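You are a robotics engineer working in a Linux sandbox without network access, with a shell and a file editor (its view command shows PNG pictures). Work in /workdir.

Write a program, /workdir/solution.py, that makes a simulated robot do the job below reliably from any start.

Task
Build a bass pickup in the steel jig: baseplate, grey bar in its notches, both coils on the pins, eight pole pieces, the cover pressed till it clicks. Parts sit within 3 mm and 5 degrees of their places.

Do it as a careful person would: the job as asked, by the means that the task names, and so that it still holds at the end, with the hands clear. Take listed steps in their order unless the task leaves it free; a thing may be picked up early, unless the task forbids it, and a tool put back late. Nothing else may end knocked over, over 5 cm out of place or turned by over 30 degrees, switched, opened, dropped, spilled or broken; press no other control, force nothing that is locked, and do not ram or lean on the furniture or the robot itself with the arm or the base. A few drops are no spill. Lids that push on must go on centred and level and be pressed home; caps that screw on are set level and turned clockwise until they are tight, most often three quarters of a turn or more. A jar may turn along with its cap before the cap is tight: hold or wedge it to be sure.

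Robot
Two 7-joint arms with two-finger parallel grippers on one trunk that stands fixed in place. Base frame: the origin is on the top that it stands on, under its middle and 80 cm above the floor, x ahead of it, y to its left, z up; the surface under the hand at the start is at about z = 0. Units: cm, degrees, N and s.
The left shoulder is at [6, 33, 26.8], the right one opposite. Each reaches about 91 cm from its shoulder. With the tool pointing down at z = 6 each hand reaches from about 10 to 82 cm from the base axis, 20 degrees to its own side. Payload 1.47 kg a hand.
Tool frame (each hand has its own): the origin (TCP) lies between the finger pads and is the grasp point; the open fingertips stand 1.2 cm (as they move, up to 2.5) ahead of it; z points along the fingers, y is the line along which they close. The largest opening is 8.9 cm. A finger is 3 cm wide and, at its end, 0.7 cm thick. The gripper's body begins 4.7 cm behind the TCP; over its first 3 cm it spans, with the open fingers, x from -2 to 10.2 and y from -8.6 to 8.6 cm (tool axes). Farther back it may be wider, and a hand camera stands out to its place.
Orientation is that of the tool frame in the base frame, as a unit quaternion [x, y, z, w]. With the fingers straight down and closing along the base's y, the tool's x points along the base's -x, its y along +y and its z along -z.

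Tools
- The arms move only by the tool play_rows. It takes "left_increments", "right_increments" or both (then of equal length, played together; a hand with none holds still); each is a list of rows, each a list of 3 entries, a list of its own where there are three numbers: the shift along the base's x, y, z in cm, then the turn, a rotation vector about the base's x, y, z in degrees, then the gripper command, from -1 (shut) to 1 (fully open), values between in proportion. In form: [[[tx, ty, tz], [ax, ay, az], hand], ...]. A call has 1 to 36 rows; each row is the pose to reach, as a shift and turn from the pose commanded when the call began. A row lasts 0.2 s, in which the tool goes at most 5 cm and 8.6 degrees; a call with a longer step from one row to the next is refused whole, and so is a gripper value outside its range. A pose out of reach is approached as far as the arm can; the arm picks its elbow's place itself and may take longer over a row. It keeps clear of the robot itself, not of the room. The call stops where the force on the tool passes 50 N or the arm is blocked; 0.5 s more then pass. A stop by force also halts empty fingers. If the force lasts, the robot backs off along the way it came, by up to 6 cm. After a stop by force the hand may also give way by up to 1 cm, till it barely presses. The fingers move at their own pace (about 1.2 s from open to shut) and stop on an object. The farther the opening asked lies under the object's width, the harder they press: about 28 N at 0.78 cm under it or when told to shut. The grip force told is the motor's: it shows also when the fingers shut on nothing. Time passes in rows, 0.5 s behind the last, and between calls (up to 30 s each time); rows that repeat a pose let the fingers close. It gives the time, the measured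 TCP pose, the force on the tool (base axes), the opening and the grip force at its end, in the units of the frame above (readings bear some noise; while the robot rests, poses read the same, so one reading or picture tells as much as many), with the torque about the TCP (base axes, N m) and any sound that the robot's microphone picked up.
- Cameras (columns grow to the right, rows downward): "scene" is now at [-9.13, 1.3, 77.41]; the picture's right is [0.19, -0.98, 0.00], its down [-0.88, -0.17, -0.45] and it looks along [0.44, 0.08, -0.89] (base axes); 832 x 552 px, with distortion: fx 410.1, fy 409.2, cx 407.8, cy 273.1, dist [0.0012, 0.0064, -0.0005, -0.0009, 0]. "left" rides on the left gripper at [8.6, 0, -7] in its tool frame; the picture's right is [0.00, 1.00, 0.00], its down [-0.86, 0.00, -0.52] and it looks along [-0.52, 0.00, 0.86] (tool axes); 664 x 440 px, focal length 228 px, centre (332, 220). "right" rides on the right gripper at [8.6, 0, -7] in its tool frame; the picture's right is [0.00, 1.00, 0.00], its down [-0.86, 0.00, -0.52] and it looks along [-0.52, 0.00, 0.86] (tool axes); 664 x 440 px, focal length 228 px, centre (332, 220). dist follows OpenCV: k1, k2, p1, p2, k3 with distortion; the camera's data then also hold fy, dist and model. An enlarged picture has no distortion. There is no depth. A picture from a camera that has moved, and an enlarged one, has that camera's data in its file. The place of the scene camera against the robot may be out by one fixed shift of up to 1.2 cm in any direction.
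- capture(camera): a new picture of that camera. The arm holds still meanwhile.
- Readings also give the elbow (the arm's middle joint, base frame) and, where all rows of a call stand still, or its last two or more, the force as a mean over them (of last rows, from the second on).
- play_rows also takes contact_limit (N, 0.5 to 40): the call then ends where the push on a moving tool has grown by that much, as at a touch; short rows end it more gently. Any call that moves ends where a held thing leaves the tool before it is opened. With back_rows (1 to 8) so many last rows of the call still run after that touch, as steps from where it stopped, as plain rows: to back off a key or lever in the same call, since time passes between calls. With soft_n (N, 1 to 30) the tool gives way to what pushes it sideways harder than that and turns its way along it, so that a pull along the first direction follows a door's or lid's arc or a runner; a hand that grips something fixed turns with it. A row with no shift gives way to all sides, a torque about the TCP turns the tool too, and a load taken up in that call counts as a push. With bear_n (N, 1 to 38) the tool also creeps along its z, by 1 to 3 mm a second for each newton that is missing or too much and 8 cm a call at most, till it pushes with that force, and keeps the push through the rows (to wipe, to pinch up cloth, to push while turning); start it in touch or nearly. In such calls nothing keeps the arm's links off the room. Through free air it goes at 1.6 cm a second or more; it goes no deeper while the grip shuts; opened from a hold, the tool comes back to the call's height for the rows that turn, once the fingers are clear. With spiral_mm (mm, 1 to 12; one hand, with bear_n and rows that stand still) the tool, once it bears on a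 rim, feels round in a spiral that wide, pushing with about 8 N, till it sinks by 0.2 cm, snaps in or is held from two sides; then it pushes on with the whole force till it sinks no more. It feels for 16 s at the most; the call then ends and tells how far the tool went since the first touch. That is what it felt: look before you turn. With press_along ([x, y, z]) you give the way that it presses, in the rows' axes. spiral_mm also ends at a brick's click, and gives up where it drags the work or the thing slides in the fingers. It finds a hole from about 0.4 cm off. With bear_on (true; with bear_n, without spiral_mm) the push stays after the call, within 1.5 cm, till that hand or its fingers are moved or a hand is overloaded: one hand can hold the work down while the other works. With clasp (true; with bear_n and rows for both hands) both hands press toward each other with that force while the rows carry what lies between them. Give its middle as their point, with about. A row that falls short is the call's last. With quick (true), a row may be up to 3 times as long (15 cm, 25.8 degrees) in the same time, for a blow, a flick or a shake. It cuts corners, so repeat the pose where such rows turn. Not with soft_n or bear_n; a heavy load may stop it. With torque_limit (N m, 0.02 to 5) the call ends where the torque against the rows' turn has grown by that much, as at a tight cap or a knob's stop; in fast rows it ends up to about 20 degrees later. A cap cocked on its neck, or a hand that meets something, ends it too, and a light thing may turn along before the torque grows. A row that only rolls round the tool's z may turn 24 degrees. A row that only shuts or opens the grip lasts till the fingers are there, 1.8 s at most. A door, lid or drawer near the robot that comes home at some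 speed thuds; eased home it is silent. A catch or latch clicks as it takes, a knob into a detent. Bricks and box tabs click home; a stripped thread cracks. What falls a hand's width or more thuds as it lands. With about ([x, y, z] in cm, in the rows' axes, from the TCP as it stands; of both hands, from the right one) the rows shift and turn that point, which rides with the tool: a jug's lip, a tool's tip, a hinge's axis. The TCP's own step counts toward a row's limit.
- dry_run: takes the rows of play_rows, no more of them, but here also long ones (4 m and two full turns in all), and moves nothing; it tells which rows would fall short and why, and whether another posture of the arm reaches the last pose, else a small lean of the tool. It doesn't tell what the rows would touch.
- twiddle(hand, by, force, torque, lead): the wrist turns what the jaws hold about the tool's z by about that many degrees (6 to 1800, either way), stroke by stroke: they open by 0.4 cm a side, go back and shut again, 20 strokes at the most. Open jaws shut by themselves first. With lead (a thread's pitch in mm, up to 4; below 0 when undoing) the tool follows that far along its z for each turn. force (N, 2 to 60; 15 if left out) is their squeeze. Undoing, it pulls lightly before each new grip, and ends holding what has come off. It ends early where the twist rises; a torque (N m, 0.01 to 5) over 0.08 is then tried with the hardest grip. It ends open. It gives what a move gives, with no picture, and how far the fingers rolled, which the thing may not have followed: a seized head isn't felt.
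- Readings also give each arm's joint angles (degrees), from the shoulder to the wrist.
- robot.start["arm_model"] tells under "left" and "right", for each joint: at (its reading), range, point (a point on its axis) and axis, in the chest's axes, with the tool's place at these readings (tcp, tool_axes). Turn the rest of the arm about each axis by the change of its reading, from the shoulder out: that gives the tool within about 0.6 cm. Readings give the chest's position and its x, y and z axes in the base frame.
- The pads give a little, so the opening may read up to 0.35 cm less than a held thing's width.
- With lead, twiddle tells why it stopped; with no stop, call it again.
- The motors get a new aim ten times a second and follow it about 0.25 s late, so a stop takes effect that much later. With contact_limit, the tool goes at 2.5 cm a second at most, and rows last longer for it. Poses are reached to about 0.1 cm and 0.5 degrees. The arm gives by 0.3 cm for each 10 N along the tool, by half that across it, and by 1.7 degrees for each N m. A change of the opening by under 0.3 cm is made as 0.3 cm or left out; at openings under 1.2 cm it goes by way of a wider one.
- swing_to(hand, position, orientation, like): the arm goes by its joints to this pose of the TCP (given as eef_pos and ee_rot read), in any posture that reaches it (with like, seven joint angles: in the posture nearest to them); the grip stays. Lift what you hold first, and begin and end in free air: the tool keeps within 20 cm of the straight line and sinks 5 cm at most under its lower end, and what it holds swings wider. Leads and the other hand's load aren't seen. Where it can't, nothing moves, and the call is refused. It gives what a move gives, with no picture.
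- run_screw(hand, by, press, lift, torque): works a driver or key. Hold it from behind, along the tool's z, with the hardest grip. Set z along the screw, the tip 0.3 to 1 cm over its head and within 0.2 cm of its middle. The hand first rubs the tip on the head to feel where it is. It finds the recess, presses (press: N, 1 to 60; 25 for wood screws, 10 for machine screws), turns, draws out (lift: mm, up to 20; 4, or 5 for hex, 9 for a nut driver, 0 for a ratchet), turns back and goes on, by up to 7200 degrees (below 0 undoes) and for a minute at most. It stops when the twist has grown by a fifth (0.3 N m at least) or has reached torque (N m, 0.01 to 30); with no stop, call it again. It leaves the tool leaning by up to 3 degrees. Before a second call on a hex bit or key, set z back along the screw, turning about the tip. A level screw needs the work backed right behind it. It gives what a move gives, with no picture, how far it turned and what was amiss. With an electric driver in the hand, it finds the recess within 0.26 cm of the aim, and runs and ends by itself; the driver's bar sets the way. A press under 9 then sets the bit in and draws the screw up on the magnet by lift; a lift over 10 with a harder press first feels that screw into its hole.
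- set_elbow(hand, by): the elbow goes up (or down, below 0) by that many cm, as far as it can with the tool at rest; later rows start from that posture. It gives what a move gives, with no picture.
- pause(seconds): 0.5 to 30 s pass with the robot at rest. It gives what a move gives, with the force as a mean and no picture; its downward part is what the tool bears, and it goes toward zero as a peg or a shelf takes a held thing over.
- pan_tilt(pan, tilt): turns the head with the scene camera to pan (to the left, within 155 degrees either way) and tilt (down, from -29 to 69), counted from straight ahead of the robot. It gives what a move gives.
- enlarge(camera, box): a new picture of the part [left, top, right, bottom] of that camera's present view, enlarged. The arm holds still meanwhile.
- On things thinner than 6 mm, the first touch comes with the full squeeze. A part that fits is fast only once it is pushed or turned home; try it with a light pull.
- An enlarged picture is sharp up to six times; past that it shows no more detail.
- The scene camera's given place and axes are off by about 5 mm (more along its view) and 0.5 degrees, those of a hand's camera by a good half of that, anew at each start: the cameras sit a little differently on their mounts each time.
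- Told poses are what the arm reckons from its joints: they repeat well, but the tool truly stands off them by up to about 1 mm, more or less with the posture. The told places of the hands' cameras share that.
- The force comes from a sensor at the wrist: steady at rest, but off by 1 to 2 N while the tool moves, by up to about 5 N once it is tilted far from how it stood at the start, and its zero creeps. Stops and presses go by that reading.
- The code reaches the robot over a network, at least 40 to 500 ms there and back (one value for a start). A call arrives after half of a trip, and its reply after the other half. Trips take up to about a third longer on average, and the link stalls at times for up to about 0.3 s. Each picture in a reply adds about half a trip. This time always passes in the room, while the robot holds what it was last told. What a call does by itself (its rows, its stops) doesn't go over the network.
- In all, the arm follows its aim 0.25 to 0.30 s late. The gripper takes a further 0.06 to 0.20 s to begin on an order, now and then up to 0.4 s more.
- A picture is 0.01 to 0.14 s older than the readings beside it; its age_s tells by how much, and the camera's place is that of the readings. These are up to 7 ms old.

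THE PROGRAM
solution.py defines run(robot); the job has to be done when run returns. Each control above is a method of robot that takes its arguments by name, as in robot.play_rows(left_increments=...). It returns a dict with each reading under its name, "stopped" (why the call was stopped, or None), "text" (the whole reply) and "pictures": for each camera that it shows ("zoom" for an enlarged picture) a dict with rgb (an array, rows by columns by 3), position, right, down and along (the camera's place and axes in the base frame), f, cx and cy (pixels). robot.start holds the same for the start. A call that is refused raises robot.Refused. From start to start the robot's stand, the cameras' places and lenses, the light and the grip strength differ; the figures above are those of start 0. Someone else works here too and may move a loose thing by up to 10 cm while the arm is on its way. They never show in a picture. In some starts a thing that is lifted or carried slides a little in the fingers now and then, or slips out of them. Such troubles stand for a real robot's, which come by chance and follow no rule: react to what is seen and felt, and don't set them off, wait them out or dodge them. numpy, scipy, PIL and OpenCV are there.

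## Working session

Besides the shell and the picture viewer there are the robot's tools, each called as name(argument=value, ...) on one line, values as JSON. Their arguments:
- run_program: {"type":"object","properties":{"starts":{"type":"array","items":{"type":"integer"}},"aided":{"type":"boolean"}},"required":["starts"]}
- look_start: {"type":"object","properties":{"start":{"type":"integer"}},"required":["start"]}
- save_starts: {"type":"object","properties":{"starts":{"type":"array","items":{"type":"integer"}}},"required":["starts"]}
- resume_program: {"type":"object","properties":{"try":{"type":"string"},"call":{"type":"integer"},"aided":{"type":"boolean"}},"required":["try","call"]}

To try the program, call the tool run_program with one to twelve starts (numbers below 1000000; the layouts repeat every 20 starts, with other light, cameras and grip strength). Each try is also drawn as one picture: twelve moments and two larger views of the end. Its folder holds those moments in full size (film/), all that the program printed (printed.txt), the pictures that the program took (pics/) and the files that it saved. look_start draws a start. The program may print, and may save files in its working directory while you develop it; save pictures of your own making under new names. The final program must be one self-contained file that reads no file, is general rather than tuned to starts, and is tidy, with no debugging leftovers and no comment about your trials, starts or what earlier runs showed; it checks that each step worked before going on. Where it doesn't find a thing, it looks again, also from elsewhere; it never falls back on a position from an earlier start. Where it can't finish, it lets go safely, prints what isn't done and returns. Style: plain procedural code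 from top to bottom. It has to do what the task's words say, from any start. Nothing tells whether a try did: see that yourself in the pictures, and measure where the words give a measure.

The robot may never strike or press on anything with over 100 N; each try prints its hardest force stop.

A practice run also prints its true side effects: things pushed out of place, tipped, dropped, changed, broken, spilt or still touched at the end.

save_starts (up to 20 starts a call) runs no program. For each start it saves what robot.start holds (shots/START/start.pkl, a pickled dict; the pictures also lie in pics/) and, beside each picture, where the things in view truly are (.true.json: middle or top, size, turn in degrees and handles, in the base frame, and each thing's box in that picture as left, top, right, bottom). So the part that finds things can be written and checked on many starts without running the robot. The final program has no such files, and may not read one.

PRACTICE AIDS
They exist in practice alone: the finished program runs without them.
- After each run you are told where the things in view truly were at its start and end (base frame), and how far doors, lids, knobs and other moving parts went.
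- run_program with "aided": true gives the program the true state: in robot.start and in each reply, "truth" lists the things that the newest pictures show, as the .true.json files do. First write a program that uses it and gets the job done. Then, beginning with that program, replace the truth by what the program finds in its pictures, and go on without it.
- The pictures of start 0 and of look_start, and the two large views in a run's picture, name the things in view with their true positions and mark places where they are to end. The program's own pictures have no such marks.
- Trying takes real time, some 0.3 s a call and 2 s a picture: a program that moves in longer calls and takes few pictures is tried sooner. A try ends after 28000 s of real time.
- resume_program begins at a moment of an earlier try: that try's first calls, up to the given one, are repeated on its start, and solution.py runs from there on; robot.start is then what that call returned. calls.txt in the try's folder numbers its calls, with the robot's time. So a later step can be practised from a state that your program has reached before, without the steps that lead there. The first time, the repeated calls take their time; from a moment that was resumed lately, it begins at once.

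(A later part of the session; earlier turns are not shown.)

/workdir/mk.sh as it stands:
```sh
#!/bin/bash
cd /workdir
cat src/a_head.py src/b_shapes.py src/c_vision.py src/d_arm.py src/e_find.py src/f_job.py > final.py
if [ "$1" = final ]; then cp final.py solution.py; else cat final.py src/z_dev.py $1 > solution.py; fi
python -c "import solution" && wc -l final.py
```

```bash
cd /workdir; grep -v "PIC\|  pole \|fit inspect\|best inspect" runs/043_start47/log.txt | awk '$1>=320 && $1<=620' | grep -v "best look_at\|found" | cut -c1-165 | head -120
```

```text
323    . pick<fit_part  (24.12 -10.91 4.52 y89.3 t34.8) w 3.17 F [0.6, -0.2, -0.1]   [8, 28, 53, 151, 3, -17, -42]
325    . set_fingers<pick  (24.10 -10.91 4.54 y89.3 t34.8) w 2.21 F [0.7, -0.1, 0.1]   [8, 28, 53, 151, 3, -17, -42]
326    . carry<set_aside  (24.10 -10.88 9.77 y89.2 t34.8) w 2.21 F [1.0, -0.1, -0.4]   [-12, 20, 73, 152, 0, -7, -36]
331    . carry<set_aside  (34.61 21.82 9.72 y93.6 t35.1) w 2.21 F [0.9, -0.4, -0.4]   [-111, 63, 94, 164, -47, 40, -55]
338    . set_aside<fit_part  (34.71 21.70 4.64 y93.4 t35.0) w 2.21 F [0.7, -0.5, 0.6] 28 force on the tool changed  [-102, 58, 79, 163, -55, 29, -56]
339    . set_fingers<let_go  (34.71 21.70 4.64 y93.4 t35.0) w 3.07 F [0.7, -0.2, -0.1]   [-102, 58, 79, 163, -55, 29, -56]
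340    . let_go<set_aside  (34.64 21.75 11.62 y93.2 t34.8) w 3.07 F [1.2, 0.0, -0.7]   [-113, 65, 99, 164, -44, 43, -55]
340 CHOSE pole piece (20.63 -13.99 1.61 y90.0 t0.0)
343    . travel<keep_posture  (28.10 -1.60 19.61 y90.2 t0.2) w 3.07 F [0.7, -0.2, -0.4]   [-70, 14, 130, 132, -13, 58, -22]
346    . swing<keep_posture swing_to (28.10 -1.57 19.64 y89.8 t0.3) w 3.07 F [0.3, -0.4, -0.3]   [34, -10, 22, 132, 4, 57, -36]
348    . travel<pick  (20.58 -13.99 10.31 y89.9 t0.3) w 1.8 F [0.4, -0.3, 0.3]   [43, 16, 30, 122, -11, 45, -9]
350    . travel<pick  (20.65 -14.01 10.25 y90.5 t0.2) w 1.8 F [0.4, 0.0, 0.0]   [44, 16, 30, 121, -11, 46, -9]
354    . pick<fit_part  (20.72 -14.10 5.47 y89.8 t0.2) w 1.8 F [0.6, -0.3, 0.3]   [45, 22, 28, 123, -16, 38, -6]
356    . set_fingers<pick  (20.75 -14.10 5.46 y89.8 t0.2) w 0.96 F [0.7, -0.4, 0.0]   [45, 22, 28, 123, -16, 38, -6]
357    . carry<put_in  (20.75 -14.13 10.85 y89.8 t0.2) w 0.96 F [0.6, -0.5, -0.3]   [43, 16, 31, 121, -11, 46, -10]
361    . carry<put_in  (9.50 12.20 10.84 y89.8 t0.3) w 0.96 F [0.4, -0.4, -0.1]   [61, -51, 24, 175, 23, 56, -27]
368    . put_in<fit_part  (9.51 12.23 3.88 y89.8 t0.3) w 0.96 F [0.5, -0.2, 0.5] 31 force on the tool changed  [64, -30, 26, 180, 27, 31, -26]
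370    . set_fingers<put_in  (9.51 12.23 3.88 y89.8 t0.3) w 1.92 F [0.4, -0.3, 0.1]   [64, -30, 26, 180, 27, 31, -26]
370    . put_in<fit_part  (9.49 12.22 4.38 y89.8 t0.3) w 1.92 F [0.5, -0.3, -0.1]   [64, -33, 26, 180, 26, 33, -26]
376    . put_in<fit_part  (7.54 12.80 4.35 y89.8 t0.3) w 1.92 F [0.8, -0.2, 0.1]   [131, -59, -70, 177, -68, 60, 37]
377    . set_fingers<let_go  (7.54 12.80 4.34 y89.8 t0.3) w 2.81 F [0.7, -0.1, 0.0]   [131, -59, -70, 177, -68, 60, 38]
378    . let_go<fit_part  (7.49 12.82 11.56 y89.8 t0.4) w 2.81 F [0.7, -0.5, -0.4]   [130, -73, -50, 173, -49, 77, 34]
380    . travel<keep_posture  (28.13 -1.58 19.65 y90.3 t0.4) w 2.81 F [0.6, -0.3, 0.0]   [150, -59, -72, 127, -55, 85, 11]
383    . swing<keep_posture swing_to (28.09 -1.55 19.68 y89.7 t0.2) w 2.81 F [0.6, -0.2, -0.1]   [36, -10, 21, 132, 4, 57, -36]
386    . travel<overlook  (5.42 9.05 19.51 y90.4 t0.4) w 8.88 F [0.6, -0.3, 0.1]   [58, -54, 29, 160, 24, 73, -21]
388    . travel<overlook  (9.49 7.80 19.48 y89.8 t0.2) w 8.88 F [0.6, -0.2, 0.0]   [53, -48, 26, 158, 20, 69, -27]
390    . travel<overlook  (14.31 10.50 19.50 y89.8 t0.4) w 8.88 F [0.5, -0.2, -0.1]   [49, -50, 18, 160, 15, 69, -35]
395    . travel<overlook  (5.87 9.04 11.95 y90.0 t0.2) w 8.88 F [0.5, -0.3, 0.4]   [59, -46, 35, 168, 30, 56, -22]
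397    . travel<overlook  (9.99 7.46 11.93 y90.4 t0.3) w 8.83 F [0.3, -0.2, 0.2]   [52, -39, 32, 166, 26, 52, -28]
398    . travel<overlook  (14.56 10.62 11.97 y89.8 t0.2) w 8.83 F [0.3, -0.1, 0.1]   [48, -44, 24, 170, 21, 53, -37]
398   best confirm<confirm fallen pole piece 0.80 (7.87 12.67 0.04 y169.5 t7.1) d [-0.04  0.17 -0.06] [1.8 6.9 9.5]
398 CONFIRM fallen pole piece weak 0.76 (7.87 12.67 0.04 y169.5 t7.1)
398 CHOSE fallen pole piece (7.87 12.67 0.04 y169.5 t7.1)
401    . change_posture<travel  (34.06 28.02 19.01 y90.2 t0.1) w 1.8 F [0.5, -0.2, -0.1]   [23, -36, -12, 155, -8, 61, -73]
405    . swing<change_posture swing_to (34.01 28.01 19.00 y-89.9 t0.2) w 1.8 F [0.2, -0.7, 0.1]   [96, -21, -72, 129, 156, -60, -51]
409    . travel<pick  (8.52 12.57 9.13 y-10.6 t3.6) w 1.8 F [0.8, 0.1, 0.0]   [125, -9, -43, 150, 176, -38, 75]
410    . travel<pick  (6.90 13.01 9.22 y-14.6 t0.7) w 1.8 F [0.6, -0.3, 0.1]   [125, -12, -33, 152, 170, -37, 86]
414    . pick<fit_part  (6.63 13.12 4.10 y-14.6 t1.1) w 1.8 F [0.5, -0.4, -0.2]   [169, -2, -80, 154, 176, -26, 77]
416    . travel<pick  (9.64 12.28 8.95 y-15.0 t3.7) w 1.8 F [0.4, -0.4, -0.2]   [151, -16, -66, 150, 162, -39, 85]
420    . pick<fit_part  (9.44 12.25 4.43 y-15.0 t3.5) w 1.8 F [0.8, -0.5, -0.2]   [176, -24, -85, 154, 141, -34, 110]
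423    . travel<pick  (9.05 11.41 9.14 y-93.3 t7.1) w 3.19 F [0.6, -0.3, -0.1]   [174, -55, -73, 154, 126, -60, 50]
427    . pick<fit_part  (8.64 11.59 5.19 y-92.8 t7.2) w 3.19 F [0.4, -0.2, -0.1]   [175, -28, -86, 152, 143, -37, 29]
430    . travel<pick  (9.52 12.44 9.01 y-7.7 t3.4) w 2.21 F [0.4, -0.5, 0.0]   [137, -11, -56, 149, 171, -38, 82]
434    . pick<fit_part  (9.23 12.51 4.34 y-7.7 t3.4) w 2.21 F [0.5, -0.1, -0.4]   [176, -23, -85, 155, 142, -33, 117]
438    . travel<pick  (9.17 13.73 9.11 y-92.8 t7.6) w 3.19 F [0.6, -0.5, -0.2]   [168, -59, -69, 159, 125, -62, 53]
443    . pick<fit_part  (8.46 13.69 2.96 y-92.8 t7.1) w 3.19 F [0.5, -0.3, 0.1]   [176, -32, -85, 159, 131, -34, 42]
445    . set_fingers<pick  (8.45 13.68 2.99 y-92.8 t7.1) w 2.28 F [0.4, -0.3, 0.7]   [175, -32, -85, 159, 131, -34, 42]
445 SLIPPED carry<set_aside (8.46 13.77 5.25 y87.2 t7.1)
447    . set_fingers<let_go  (8.47 13.77 5.28 y-92.8 t7.1) w 1.01 F [0.4, -0.6, -0.2]   [169, -35, -77, 158, 135, -40, 39]
448    . let_go<fit_part  (8.51 13.76 11.56 y-92.8 t7.1) w 1.01 F [0.6, -0.4, -0.3]   [159, -42, -62, 154, 142, -53, 36]
451    . change_posture<travel  (33.99 27.88 19.05 y-90.0 t0.3) w 8.83 F [0.5, -0.3, 0.0]   [115, -55, -69, 134, 129, -80, -18]
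455    . swing<change_posture swing_to (34.00 27.92 19.01 y89.8 t0.3) w 8.83 F [0.6, -0.4, 0.0]   [15, -36, -4, 155, -3, 61, -78]
458    . travel<overlook  (6.61 9.05 19.50 y90.2 t0.3) w 8.83 F [0.5, -0.2, -0.1]   [44, -60, 37, 158, 32, 78, -33]
459    . travel<overlook  (10.57 8.78 19.52 y90.2 t0.1) w 8.83 F [0.2, -0.2, -0.3]   [39, -55, 34, 158, 29, 74, -38]
460    . travel<overlook  (15.70 11.01 19.47 y90.0 t0.1) w 8.83 F [0.3, -0.4, 0.0]   [34, -54, 28, 160, 24, 72, -46]
466    . travel<overlook  (5.18 9.01 11.98 y90.0 t0.4) w 8.83 F [0.1, -0.2, 0.1]   [47, -56, 50, 167, 44, 65, -32]
468    . travel<overlook  (9.41 7.57 12.01 y89.9 t0.1) w 8.83 F [0.2, -0.3, -0.2]   [38, -48, 48, 165, 40, 60, -39]
470    . travel<overlook  (14.10 10.45 11.87 y89.9 t0.3) w 8.83 F [0.2, -0.5, -0.1]   [33, -50, 41, 168, 36, 59, -48]
470   best confirm<confirm fallen pole piece 0.65 (7.32 12.41 0.02 y169.6 t4.1) d [-0.05 -0.12  0.1 ] [ 0.7  4.1 -0.4]
470 CONFIRM fallen pole piece weak 0.62 (7.32 12.41 0.02 y169.6 t4.1)
470 CHOSE fallen pole piece (7.32 12.41 0.02 y169.6 t4.1)
473    . change_posture<travel  (33.98 28.03 19.02 y89.7 t0.3) w 1.8 F [0.4, -0.5, 0.1]   [8, -36, 2, 155, 2, 61, -82]
477    . swing<change_posture swing_to (34.02 27.99 19.01 y-90.2 t0.1) w 1.8 F [0.1, -0.4, 0.0]   [97, -22, -72, 129, 156, -60, -51]
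481    . travel<pick  (7.71 12.31 9.09 y-10.3 t1.9) w 1.8 F [0.6, -0.3, -0.2]   [122, -8, -36, 150, 175, -38, 80]
482    . travel<pick  (6.23 12.90 9.20 y-13.6 t0.7) w 1.8 F [0.3, -0.4, 0.0]   [123, -10, -28, 152, 171, -37, 88]
486    . pick<fit_part  (6.06 13.08 4.22 y-14.0 t1.4) w 1.8 F [0.1, -0.4, 0.0]   [127, -1, -34, 154, 176, -26, 82]
488    . travel<pick  (9.30 12.16 9.09 y-14.3 t1.8) w 1.8 F [0.7, 0.0, 0.1]   [124, -8, -41, 149, 174, -38, 73]
492    . pick<fit_part  (9.09 12.09 5.04 y-14.1 t2.0) w 1.8 F [0.4, -0.3, -0.1]   [175, -13, -88, 152, 159, -31, 92]
495    . travel<pick  (8.06 11.44 8.99 y-92.5 t4.1) w 3.19 F [0.1, -0.2, -0.3]   [173, -39, -73, 153, 135, -50, 45]
498    . pick<fit_part  (7.83 11.58 5.88 y-92.4 t4.1) w 3.19 F [0.1, -0.3, -0.1]   [176, -13, -88, 150, 162, -33, 11]
502    . travel<pick  (8.82 12.33 8.96 y-5.1 t2.1) w 2.21 F [0.1, -0.4, -0.2]   [129, -8, -45, 149, 173, -38, 84]
505    . pick<fit_part  (8.63 12.51 4.98 y-5.1 t2.1) w 2.21 F [0.1, -0.4, -0.1]   [176, -12, -88, 152, 160, -31, 101]
509    . travel<pick  (8.05 13.61 9.17 y-93.0 t4.1) w 3.19 F [0.3, -0.3, -0.2]   [170, -45, -67, 158, 132, -54, 50]
513    . pick<fit_part  (7.76 13.77 3.87 y-92.8 t4.1) w 3.19 F [0.2, -0.3, -0.1]   [175, -17, -85, 156, 153, -29, 22]
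517    . travel<pick  (6.55 12.53 9.16 y-6.4 t2.1) w 2.21 F [0.3, -0.4, -0.3]   [128, -9, -39, 150, 174, -38, 88]
520    . pick<fit_part  (6.46 12.76 4.96 y-6.5 t2.1) w 2.21 F [0.2, -0.3, -0.1]   [176, -4, -88, 152, 176, -29, 84]
523    . travel<pick  (6.88 12.74 9.64 y-27.1 t10.9) w 3.19 F [0.1, -0.4, 0.0]   [174, -10, -90, 144, 175, -45, 62]
524    . pick<fit_part  (6.89 12.76 9.62 y-28.4 t11.2) w 3.19 F [0.0, -0.2, -0.2]   [175, -12, -90, 144, 172, -45, 64]
526    . travel<pick  (8.14 12.44 9.50 y-2.5 t37.0) w 2.21 F [0.3, -0.3, -0.2]   [165, -49, -98, 140, 161, -51, 82]
531    . pick<fit_part  (7.91 12.45 2.94 y-2.0 t37.0) w 2.21 F [0.3, -0.2, -0.1]   [170, -60, -106, 141, 144, -46, 93]
533    . set_fingers<pick  (7.91 12.46 2.96 y-2.2 t37.0) w 0.91 F [0.4, -0.2, 0.3]   [170, -60, -106, 142, 144, -46, 93]
535    . carry<set_aside  (7.88 12.53 9.77 y-2.2 t36.9) w 0.91 F [0.3, -0.2, -0.5]   [163, -56, -92, 142, 153, -54, 93]
537    . carry<set_aside  (18.26 12.45 9.76 y-42.0 t35.2) w 0.91 F [0.0, -0.2, -0.3]   [175, -85, -89, 125, 130, -95, 80]
542    . set_down<carry  (18.22 12.46 4.57 y-42.3 t35.0) w 0.91 F [0.0, -0.3, 0.6] 23 force on the tool changed  [175, -91, -94, 125, 121, -94, 79]
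544    . set_fingers<let_go  (18.22 12.46 4.57 y-42.3 t35.0) w 1.85 F [0.1, -0.2, 0.2]   [175, -91, -94, 125, 121, -94, 79]
544    . let_go<set_down  (18.21 12.41 11.64 y-42.2 t34.8) w 1.85 F [-0.2, -0.3, 0.3]   [175, -82, -87, 125, 133, -95, 79]
546    . set_fingers<let_go  (18.21 12.40 11.64 y-42.0 t35.2) w 2.71 F [0.2, -0.3, 0.0]   [175, -82, -87, 125, 133, -95, 79]
547    . let_go<fit_part  (18.20 12.42 12.63 y-42.0 t35.1) w 2.71 F [0.1, -0.3, -0.1]   [175, -81, -86, 124, 134, -95, 79]
549    . change_posture<travel  (34.01 28.05 18.92 y-90.4 t0.3) w 8.88 F [0.1, -0.2, -0.4]   [115, -56, -68, 134, 129, -80, -18]
553    . swing<change_posture swing_to (33.96 28.02 18.94 y90.0 t0.1) w 8.88 F [0.3, -0.6, 0.3]   [15, -36, -4, 155, -3, 61, -77]
555    . travel<overlook  (16.72 11.48 19.54 y90.0 t0.0) w 8.88 F [0.3, -0.2, 0.0]   [36, -52, 24, 160, 20, 71, -45]
557    . travel<overlook  (20.18 7.45 19.55 y90.0 t0.2) w 8.88 F [0.2, -0.3, -0.3]   [31, -38, 27, 152, 18, 64, -45]
558    . travel<overlook  (24.20 12.38 19.46 y90.0 t0.4) w 8.88 F [0.3, -0.3, -0.2]   [27, -41, 20, 156, 14, 64, -54]
564    . travel<overlook  (16.39 11.42 11.95 y90.0 t0.1) w 8.88 F [0.4, -0.4, 0.0]   [37, -45, 31, 169, 26, 55, -46]
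566    . travel<overlook  (19.86 7.68 11.96 y90.0 t0.2) w 8.88 F [0.2, -0.3, -0.2]   [30, -31, 33, 161, 22, 48, -46]
567    . travel<overlook  (23.72 12.80 11.99 y90.0 t0.4) w 8.88 F [0.3, -0.4, -0.2]   [26, -35, 25, 165, 19, 49, -56]
567   best confirm<confirm fallen pole piece 0.87 (17.90 12.72 1.64 y138.0 t0.5) d [ 0.12 -0.02  0.26] [ 0.4  0.3 -2. ]
567 CONFIRM fallen pole piece weak 0.66 (17.90 12.72 1.61 y138.0 t0.0)
567 CHOSE fallen pole piece (17.90 12.72 1.61 y138.0 t0.0)
572    . travel<pick  (17.90 12.73 9.11 y138.1 t0.2) w 1.85 F [0.1, 0.1, -0.1]   [26, -44, 41, 171, 36, 51, -8]
573    . travel<pick  (19.07 11.72 9.08 y138.0 t2.9) w 1.85 F [0.3, -0.3, 0.0]   [21, -36, 42, 167, 33, 50, -8]
577    . pick<fit_part  (19.04 11.73 4.23 y137.5 t3.2) w 1.85 F [0.4, -0.2, 0.0]   [18, -23, 48, 169, 33, 35, -8]
579    . set_fingers<pick  (19.04 11.74 4.23 y137.5 t3.2) w 0.91 F [0.2, -0.2, 0.1]   [18, -23, 48, 169, 33, 35, -8]
581    . carry<put_in  (19.04 11.72 10.46 y137.5 t3.2) w 0.91 F [0.2, -0.5, -0.2]   [21, -39, 41, 165, 32, 54, -9]
584    . carry<put_in  (29.43 -5.89 10.58 y90.2 t3.3) w 0.91 F [0.2, -0.3, -0.1]   [11, 14, 50, 127, -17, 48, -18]
585    . carry<put_in  (29.37 -5.97 12.54 y90.2 t3.3) w 0.91 F [0.2, -0.2, -0.1]   [10, 11, 51, 126, -13, 51, -20]
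589    . carry<put_in  (27.89 -4.17 12.51 y-8.0 t3.2) w 0.91 F [0.3, -0.4, -0.2]   [-1, 0, 62, 136, -4, 42, -124]
590    . carry<put_in  (27.86 -4.21 14.04 y-8.0 t3.2) w 0.91 F [0.4, -0.2, -0.3]   [-1, -3, 62, 135, 0, 45, -128]
594    . carry<put_in  (31.56 -4.64 9.74 y-9.7 t86.7) w 0.91 F [0.2, -0.3, -0.1]   [14, 82, 48, 54, 9, 124, -126]
594   best measure_grip<put_in pole piece 0.87 (29.46 -4.35 7.13 y-8.0 t0.3) d [ 0.01 -0.01  0.04] [-0.1 -0.1  0. ]
596    . lower_into<lower_into  (31.52 -4.73 8.64 y-5.5 t87.0) w 0.91 F [0.2, -0.3, -0.3]   [15, 84, 48, 53, 9, 124, -126]
600    . lower_into<lower_into  (31.54 -4.73 7.30 y-9.2 t87.3) w 0.91 F [-0.2, 0.0, 0.9] 19 force on the tool changed  [16, 86, 47, 50, 8, 125, -127]
600 LOWER pole piece 1 True off [ 0.   -0.03  0.79] 
602    . set_fingers<let_go  (31.55 -4.72 7.33 y-6.8 t86.8) w 1.8 F [0.7, 0.0, 0.8]   [16, 85, 47, 50, 8, 124, -127]
602    . let_go<put_in  (31.49 -4.62 11.52 y-6.9 t86.8) w 1.8 F [0.1, -0.2, -0.4]   [13, 80, 49, 56, 10, 124, -125]
607    . travel<keep_posture  (28.19 -1.65 19.67 y90.5 t0.2) w 1.8 F [0.4, -0.5, -0.2]   [-9, -21, 62, 131, 21, 60, -49]
608    . swing<keep_posture swing_to (28.19 -1.66 19.63 y89.8 t0.3) w 1.8 F [0.4, -0.5, 0.1]   [36, -10, 21, 132, 4, 57, -36]
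610    . travel<inspect  (31.65 0.98 11.67 y90.4 t0.5) w 1.8 F [0.7, 0.1, 0.2]   [32, -1, 19, 138, 1, 43, -39]
611    . travel<inspect  (24.54 0.83 11.60 y90.0 t0.4) w 1.8 F [0.4, -0.2, -0.1]   [37, -9, 23, 146, 5, 42, -34]
611 CHOSE pole piece (24.84 -18.20 1.61 y90.0 t0.0)
```

```bash
cd /workdir; ./mk.sh final; awk 'length>120' solution.py; grep -n -i -E "open\(|pickle|truth|debug|start [0-9]|trial|earlier|run [0-9]" solution.py; grep -n "print(" solution.py; tail -24 solution.py; cp solution.py final_v1.py
```

```text
1111 final.py
1106:        print("The pickup is built and its cover has clicked.")
1108:        print(f"Stopped: {reason}. Not done:", ", ".join(step.name for step in STEPS if not is_done(cell, step)))
                           joints=robot.start["left_joint angles"], folded=False, width=WIDE_OPEN, opening=WIDE_OPEN,
                           held=None, gripped=0.0, clicked=False,
                           bench=0.0, grey=None, jig=None, plate=None,
                           done=[], loose=[], others=[], mistaken=[], spots=[])


def run(robot):
    cell = new_cell(robot, hand_pose(robot.start, "left"), make_view(robot.start["pictures"]["left"]))
    try:
        rough = spot_jig(cell)
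        right = hand_pose(robot.start, "right")
        parked = right.copy()
        parked[:3, 3] = (44, rough[1, 3] - 30, 55)
        command(cell, "play_rows", right_increments=rows_of(path_through(right, [parked], 4.5), right, WIDE_OPEN))
        swing(cell, (*rough[:2, 3], 28), folded=False)
        measure_jig(cell, rough)
        take_stock(cell)
        build(cell)
        print("The pickup is built and its cover has clicked.")
    except (Stuck, robot.Refused) as reason:
        print(f"Stopped: {reason}. Not done:", ", ".join(step.name for step in STEPS if not is_done(cell, step)))
    if cell.held:
        set_down(cell)
    move(cell, at_height(cell.tool, max(cell.tool[2, 3], cell.bench + 22)))
```

run_program(starts=[100,101,102,103,104,105])

```text
start 100: the program ran to its end; ended at 488 s after 276 calls; force stops 0; side effects: none; picture: runs/044_start100/film.png
truly, at the start (base frame, cm): brass baseplate middle [34.7, 31.5, 2.5], turned -90.0 degrees; grey bar middle [20.8, 31.5, 2.6], turned -90.0 degrees; copper coil middle [26.7, 31.5, 2.2], turned -90.0 degrees; copper coil middle [31.7, 21.0, 2.2], turned 0.0 degrees; pole piece middle [20.7, -4.0, 2.7], turned -90.0 degrees; pole piece middle [20.7, -8.2, 2.7], turned -90.0 degrees; pole piece middle [20.7, -12.4, 2.7], turned -90.0 degrees; pole piece middle [20.7, -16.6, 2.7], turned -90.0 degrees; pole piece middle [24.9, -4.0, 2.7], turned -90.0 degrees; pole piece middle [24.9, -8.2, 2.7], turned -90.0 degrees; pole piece middle [24.9, -12.4, 2.7], turned -90.0 degrees; pole piece middle [24.9, -16.6, 2.7], turned -90.0 degrees; black pickup cover middle [33.0, -5.0, 2.7], turned 0.0 degrees; black neck bolt middle [45.0, 34.0, 4.0], turned -98.0 degrees;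 mahogany trial block middle [45.0, 34.0, 1.8], turned -98.0 degrees; steel threaded insert middle [42.5, -5.0, 1.0], turned -70.0 degrees
truly, at the end (base frame, cm): brass baseplate middle [28.4, 8.3, 4.3], turned -90.0 degrees; copper coil middle [27.1, 8.2, 5.0], turned -90.0 degrees; copper coil middle [29.6, 8.2, 5.0], turned -90.0 degrees; pole piece middle [27.1, 5.4, 4.9], turned -91.0 degrees; pole piece middle [27.1, 7.3, 4.9], turned -89.0 degrees; pole piece middle [27.1, 9.2, 4.9], turned -90.0 degrees; pole piece middle [27.1, 11.1, 4.9], turned -90.0 degrees; pole piece middle [29.6, 5.4, 4.9], turned -90.0 degrees; pole piece middle [29.6, 7.3, 4.9], turned -90.0 degrees; pole piece middle [29.6, 9.2, 4.9], turned -89.0 degrees; pole piece middle [29.6, 11.1, 4.9], turned -90.0 degrees; black pickup cover middle [28.4, 8.3, 4.9], turned -89.0 degrees; steel pickup jig middle [28.4, 8.3, 2.7], turned -90.0 degrees; pickup assembly board middle [28.4, 8.3, 2.3], turned -90.0 degrees; cardboard sheet middle [33.9, 7.9, 0.2], turned -89.0 degrees; brass threaded insert middle [45.6, 3.4, 1.0], turned -70.0 degrees
truly, parts that move: left bench drawer slides from 0 (shut) to 340 (open) mm: 0 at the start, 0 to 0 on the way, 0 at the end; right bench drawer slides from 0 (shut) to 340 (open) mm: 0 at the start, 0 to 0 on the way, 0 at the end
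The pickup is built and its cover has clicked.

start 101: the program ran to its end; ended at 497 s after 277 calls; force stops 0; side effects: none; picture: runs/044_start101/film.png
truly, at the start (base frame, cm): brass baseplate middle [34.7, 26.5, 2.5], turned -90.0 degrees; grey bar middle [20.8, 26.5, 2.6], turned -90.0 degrees; copper coil middle [26.7, 26.5, 2.2], turned -90.0 degrees; copper coil middle [31.7, 16.0, 2.2], turned 0.0 degrees; pole piece middle [20.7, -9.0, 2.7], turned -90.0 degrees; pole piece middle [20.7, -13.2, 2.7], turned -90.0 degrees; pole piece middle [20.7, -17.4, 2.7], turned -90.0 degrees; pole piece middle [20.7, -21.6, 2.7], turned -90.0 degrees; pole piece middle [24.9, -9.0, 2.7], turned -90.0 degrees; pole piece middle [24.9, -13.2, 2.7], turned -90.0 degrees; pole piece middle [24.9, -17.4, 2.7], turned -90.0 degrees; pole piece middle [24.9, -21.6, 2.7], turned -90.0 degrees; black pickup cover middle [33.0, -10.0, 2.7], turned 0.0 degrees; black neck bolt middle [45.0, 29.0, 4.0], turned -98.0 degrees; pencil middle [47.5, 12.0, 0.8], turned -82.0 degrees; steel threaded insert middle [42.5, -10.0, 1.0], turned -70.0 degrees
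truly, at the end (base frame, cm): brass baseplate middle [28.4, 3.4, 4.3], turned -90.0 degrees; copper coil middle [27.1, 3.4, 5.0], turned -90.0 degrees; copper coil middle [29.7, 3.4, 5.0], turned -90.0 degrees; pole piece middle [27.1, 0.5, 4.9], turned -91.0 degrees; pole piece middle [27.1, 2.4, 4.9], turned -91.0 degrees; pole piece middle [27.1, 4.3, 4.9], turned -89.0 degrees; pole piece middle [27.1, 6.2, 4.9], turned -88.0 degrees; pole piece middle [29.6, 0.6, 4.9], turned -90.0 degrees; pole piece middle [29.6, 2.4, 4.9], turned -91.0 degrees; pole piece middle [29.6, 4.4, 4.9], turned -94.0 degrees; pole piece middle [29.6, 6.3, 4.9], turned -89.0 degrees; black pickup cover middle [28.4, 3.4, 4.9], turned -90.0 degrees; steel pickup jig middle [28.3, 3.4, 2.7], turned -90.0 degrees; pickup assembly board middle [28.3, 3.4, 2.3], turned -90.0 degrees; cardboard sheet middle [33.9, 2.9, 0.2], turned -89.0 degrees; brass threaded insert middle [45.6, -1.6, 1.0], turned -70.0 degrees
truly, parts that move: left bench drawer slides from 0 (shut) to 340 (open) mm: 0 at the start, 0 to 0 on the way, 0 at the end; right bench drawer slides from 0 (shut) to 340 (open) mm: 0 at the start, 0 to 0 on the way, 0 at the end
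The pickup is built and its cover has clicked.

start 102: the program ran to its end; ended at 501 s after 276 calls; force stops 0; side effects: none; picture: runs/044_start102/film.png
truly, at the start (base frame, cm): brass baseplate middle [34.7, 36.5, 2.5], turned -90.0 degrees; copper coil middle [26.7, 36.5, 2.2], turned -90.0 degrees; copper coil middle [31.7, 26.0, 2.2], turned 0.0 degrees; pole piece middle [20.7, 1.0, 2.7], turned -90.0 degrees; pole piece middle [20.7, -3.2, 2.7], turned -90.0 degrees; pole piece middle [20.7, -7.4, 2.7], turned -90.0 degrees; pole piece middle [20.7, -11.6, 2.7], turned -90.0 degrees; pole piece middle [24.9, 1.0, 2.7], turned -90.0 degrees; pole piece middle [24.9, -3.2, 2.7], turned -90.0 degrees; pole piece middle [24.9, -7.4, 2.7], turned -90.0 degrees; pole piece middle [24.9, -11.6, 2.7], turned -90.0 degrees; black pickup cover middle [33.0, 0.0, 2.7], turned 0.0 degrees; black neck bolt middle [45.0, 39.0, 4.0], turned -98.0 degrees; mahogany trial block middle [45.0, 39.0, 1.8], turned -98.0 degrees; steel threaded insert middle [42.5, 0.0, 1.0], turned -70.0 degrees; brass threaded insert middle [45.5, 8.5, 1.0], turned -70.0 degrees
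truly, at the end (base frame, cm): brass baseplate middle [28.3, 13.4, 4.3], turned -90.0 degrees; copper coil middle [27.1, 13.4, 5.0], turned -90.0 degrees; copper coil middle [29.5, 13.4, 5.0], turned -90.0 degrees; pole piece middle [27.0, 10.5, 4.9], turned -91.0 degrees; pole piece middle [27.0, 12.4, 4.9], turned -90.0 degrees; pole piece middle [27.1, 14.3, 4.9], turned -90.0 degrees; pole piece middle [27.1, 16.2, 4.9], turned -88.0 degrees; pole piece middle [29.5, 10.5, 4.9], turned -91.0 degrees; pole piece middle [29.5, 12.4, 4.9], turned -90.0 degrees; pole piece middle [29.5, 14.3, 4.9], turned -87.0 degrees; pole piece middle [29.6, 16.2, 4.9], turned -90.0 degrees; black pickup cover middle [28.3, 13.4, 4.9], turned -90.0 degrees; steel pickup jig middle [28.3, 13.4, 2.7], turned -90.0 degrees; pickup assembly board middle [28.3, 13.4, 2.3], turned -90.0 degrees; cardboard sheet middle [33.9, 13.0, 0.2], turned -89.0 degrees; brass threaded insert middle [45.6, 8.4, 1.0], turned -70.0 degrees
truly, parts that move: left bench drawer slides from 0 (shut) to 340 (open) mm: 0 at the start, 0 to 0 on the way, 0 at the end; right bench drawer slides from 0 (shut) to 340 (open) mm: 0 at the start, 0 to 0 on the way, 0 at the end
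The pickup is built and its cover has clicked.

start 103: the program ran to its end; ended at 581 s after 319 calls; force stops 0; side effects: none; picture: runs/044_start103/film.png
truly, at the start (base frame, cm): brass baseplate middle [34.7, 21.5, 2.5], turned -90.0 degrees; grey bar middle [20.8, 21.5, 2.6], turned -90.0 degrees; copper coil middle [26.7, 21.5, 2.2], turned -90.0 degrees; copper coil middle [31.7, 11.0, 2.2], turned 0.0 degrees; pole piece middle [20.7, -14.0, 2.7], turned -90.0 degrees; pole piece middle [20.7, -18.2, 2.7], turned -90.0 degrees; pole piece middle [20.7, -22.4, 2.7], turned -90.0 degrees; pole piece middle [20.7, -26.6, 2.7], turned -90.0 degrees; pole piece middle [24.9, -14.0, 2.7], turned -90.0 degrees; pole piece middle [24.9, -18.2, 2.7], turned -90.0 degrees; pole piece middle [24.9, -22.4, 2.7], turned -90.0 degrees; pole piece middle [24.9, -26.6, 2.7], turned -90.0 degrees; black pickup cover middle [33.0, -15.0, 2.7], turned 0.0 degrees; long hex key middle [42.6, -28.6, 1.4], turned -12.0 degrees; steel threaded insert middle [42.5, -15.0, 1.0], turned -70.0 degrees; pine block middle [58.5, -23.0, 1.7], turned -85.0 degrees
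truly, at the end (base frame, cm): brass baseplate middle [28.3, -1.6, 4.3], turned -90.0 degrees; grey bar middle [28.3, -1.6, 4.1], turned -90.0 degrees; copper coil middle [27.0, -1.6, 5.0], turned -90.0 degrees; copper coil middle [29.6, -1.6, 5.0], turned -90.0 degrees; pole piece middle [27.0, -4.4, 4.9], turned -89.0 degrees; pole piece middle [27.1, -2.5, 4.9], turned -90.0 degrees; pole piece middle [27.1, -0.6, 4.9], turned -90.0 degrees; pole piece middle [27.1, 1.2, 4.9], turned -90.0 degrees; pole piece middle [29.6, -4.4, 4.9], turned -86.0 degrees; pole piece middle [29.6, -2.5, 4.9], turned -88.0 degrees; pole piece middle [29.6, -0.6, 4.9], turned -88.0 degrees; pole piece middle [29.6, 1.3, 4.9], turned -91.0 degrees; black pickup cover middle [28.3, -1.6, 4.9], turned -90.0 degrees; steel pickup jig middle [28.4, -1.6, 2.7], turned -90.0 degrees; pickup assembly board middle [28.3, -1.6, 2.3], turned -90.0 degrees; cardboard sheet middle [33.9, -2.1, 0.2], turned -89.0 degrees
truly, parts that move: left bench drawer slides from 0 (shut) to 340 (open) mm: 0 at the start, 0 to 0 on the way, 0 at the end; right bench drawer slides from 0 (shut) to 340 (open) mm: 0 at the start, 0 to 0 on the way, 0 at the end
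The pickup is built and its cover has clicked.

start 104: the program ran to its end; ended at 589 s after 314 calls; force stops 0; side effects: none; picture: runs/044_start104/film.png
truly, at the start (base frame, cm): brass baseplate middle [34.7, 31.5, 2.5], turned -90.0 degrees; grey bar middle [20.8, 31.5, 2.6], turned -90.0 degrees; copper coil middle [26.7, 31.5, 2.2], turned -90.0 degrees; copper coil middle [31.7, 21.0, 2.2], turned 0.0 degrees; pole piece middle [20.7, -4.0, 2.7], turned -90.0 degrees; pole piece middle [20.7, -8.2, 2.7], turned -90.0 degrees; pole piece middle [20.7, -12.4, 2.7], turned -90.0 degrees; pole piece middle [20.7, -16.6, 2.7], turned -90.0 degrees; pole piece middle [24.9, -4.0, 2.7], turned -90.0 degrees; pole piece middle [24.9, -8.2, 2.7], turned -90.0 degrees; pole piece middle [24.9, -12.4, 2.7], turned -90.0 degrees; pole piece middle [24.9, -16.6, 2.7], turned -90.0 degrees; black pickup cover middle [33.0, -5.0, 2.7], turned 0.0 degrees; steel threaded insert middle [42.5, -5.0, 1.0], turned -70.0 degrees; brass threaded insert middle [45.5, 3.5, 1.0], turned -70.0 degrees; pickup assembly board middle [28.2, 8.5, 2.3], turned -90.0 degrees
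truly, at the end (base frame, cm): brass baseplate middle [28.3, 8.4, 4.3], turned -90.0 degrees; grey bar middle [28.3, 8.4, 4.1], turned -90.0 degrees; copper coil middle [27.0, 8.4, 5.0], turned -90.0 degrees; copper coil middle [29.5, 8.4, 5.0], turned -90.0 degrees; pole piece middle [27.0, 5.5, 4.9], turned -89.0 degrees; pole piece middle [27.0, 7.4, 4.9], turned -90.0 degrees; pole piece middle [27.0, 9.3, 4.9], turned -90.0 degrees; pole piece middle [27.0, 11.2, 4.9], turned -89.0 degrees; pole piece middle [29.5, 5.5, 4.9], turned -90.0 degrees; pole piece middle [29.5, 7.4, 4.9], turned -89.0 degrees; pole piece middle [29.5, 9.4, 4.9], turned -89.0 degrees; pole piece middle [29.5, 11.2, 4.9], turned -85.0 degrees; black pickup cover middle [28.2, 8.4, 4.9], turned -90.0 degrees; steel pickup jig middle [28.3, 8.4, 2.7], turned -90.0 degrees; pickup assembly board middle [28.3, 8.4, 2.3], turned -90.0 degrees; cardboard sheet middle [33.8, 8.0, 0.2], turned -89.0 degrees
truly, parts that move: left bench drawer slides from 0 (shut) to 340 (open) mm: 0 at the start, 0 to 0 on the way, 0 at the end; right bench drawer slides from 0 (shut) to 340 (open) mm: 0 at the start, 0 to 0 on the way, 0 at the end
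The pickup is built and its cover has clicked.

start 105: the program ran to its end; ended at 486 s after 275 calls; force stops 0; side effects: none; picture: runs/044_start105/film.png
truly, at the start (base frame, cm): brass baseplate middle [34.7, 26.5, 2.5], turned -90.0 degrees; grey bar middle [20.8, 26.5, 2.6], turned -90.0 degrees; copper coil middle [26.7, 26.5, 2.2], turned -90.0 degrees; copper coil middle [31.7, 16.0, 2.2], turned 0.0 degrees; pole piece middle [20.7, -9.0, 2.7], turned -90.0 degrees; pole piece middle [20.7, -13.2, 2.7], turned -90.0 degrees; pole piece middle [20.7, -17.4, 2.7], turned -90.0 degrees; pole piece middle [20.7, -21.6, 2.7], turned -90.0 degrees; pole piece middle [24.9, -9.0, 2.7], turned -90.0 degrees; pole piece middle [24.9, -13.2, 2.7], turned -90.0 degrees; pole piece middle [24.9, -17.4, 2.7], turned -90.0 degrees; pole piece middle [24.9, -21.6, 2.7], turned -90.0 degrees; black pickup cover middle [33.0, -10.0, 2.7], turned 0.0 degrees; black neck bolt middle [45.0, 29.0, 4.0], turned -98.0 degrees; mahogany trial block middle [45.0, 29.0, 1.8], turned -98.0 degrees; pencil middle [47.5, 12.0, 0.8], turned -82.0 degrees
truly, at the end (base frame, cm): brass baseplate middle [28.3, 3.3, 4.3], turned -90.0 degrees; copper coil middle [27.0, 3.3, 5.0], turned -90.0 degrees; copper coil middle [29.6, 3.3, 5.0], turned -90.0 degrees; pole piece middle [27.0, 0.5, 4.9], turned -90.0 degrees; pole piece middle [27.0, 2.4, 4.9], turned -90.0 degrees; pole piece middle [27.0, 4.3, 4.9], turned -89.0 degrees; pole piece middle [27.0, 6.2, 4.9], turned -91.0 degrees; pole piece middle [29.5, 0.5, 4.9], turned -90.0 degrees; pole piece middle [29.6, 2.4, 4.9], turned -91.0 degrees; pole piece middle [29.5, 4.3, 4.9], turned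 -90.0 degrees; pole piece middle [29.6, 6.2, 4.9], turned -90.0 degrees; black pickup cover middle [28.3, 3.3, 4.9], turned -90.0 degrees; steel pickup jig middle [28.3, 3.3, 2.7], turned -90.0 degrees; pickup assembly board middle [28.3, 3.4, 2.3], turned -90.0 degrees; cardboard sheet middle [33.9, 2.9, 0.2], turned -89.0 degrees; brass threaded insert middle [45.6, -1.6, 1.0], turned -70.0 degrees
truly, parts that move: left bench drawer slides from 0 (shut) to 340 (open) mm: 0 at the start, 0 to 0 on the way, 0 at the end; right bench drawer slides from 0 (shut) to 340 (open) mm: 0 at the start, 0 to 0 on the way, 0 at the end
The pickup is built and its cover has clicked.
```

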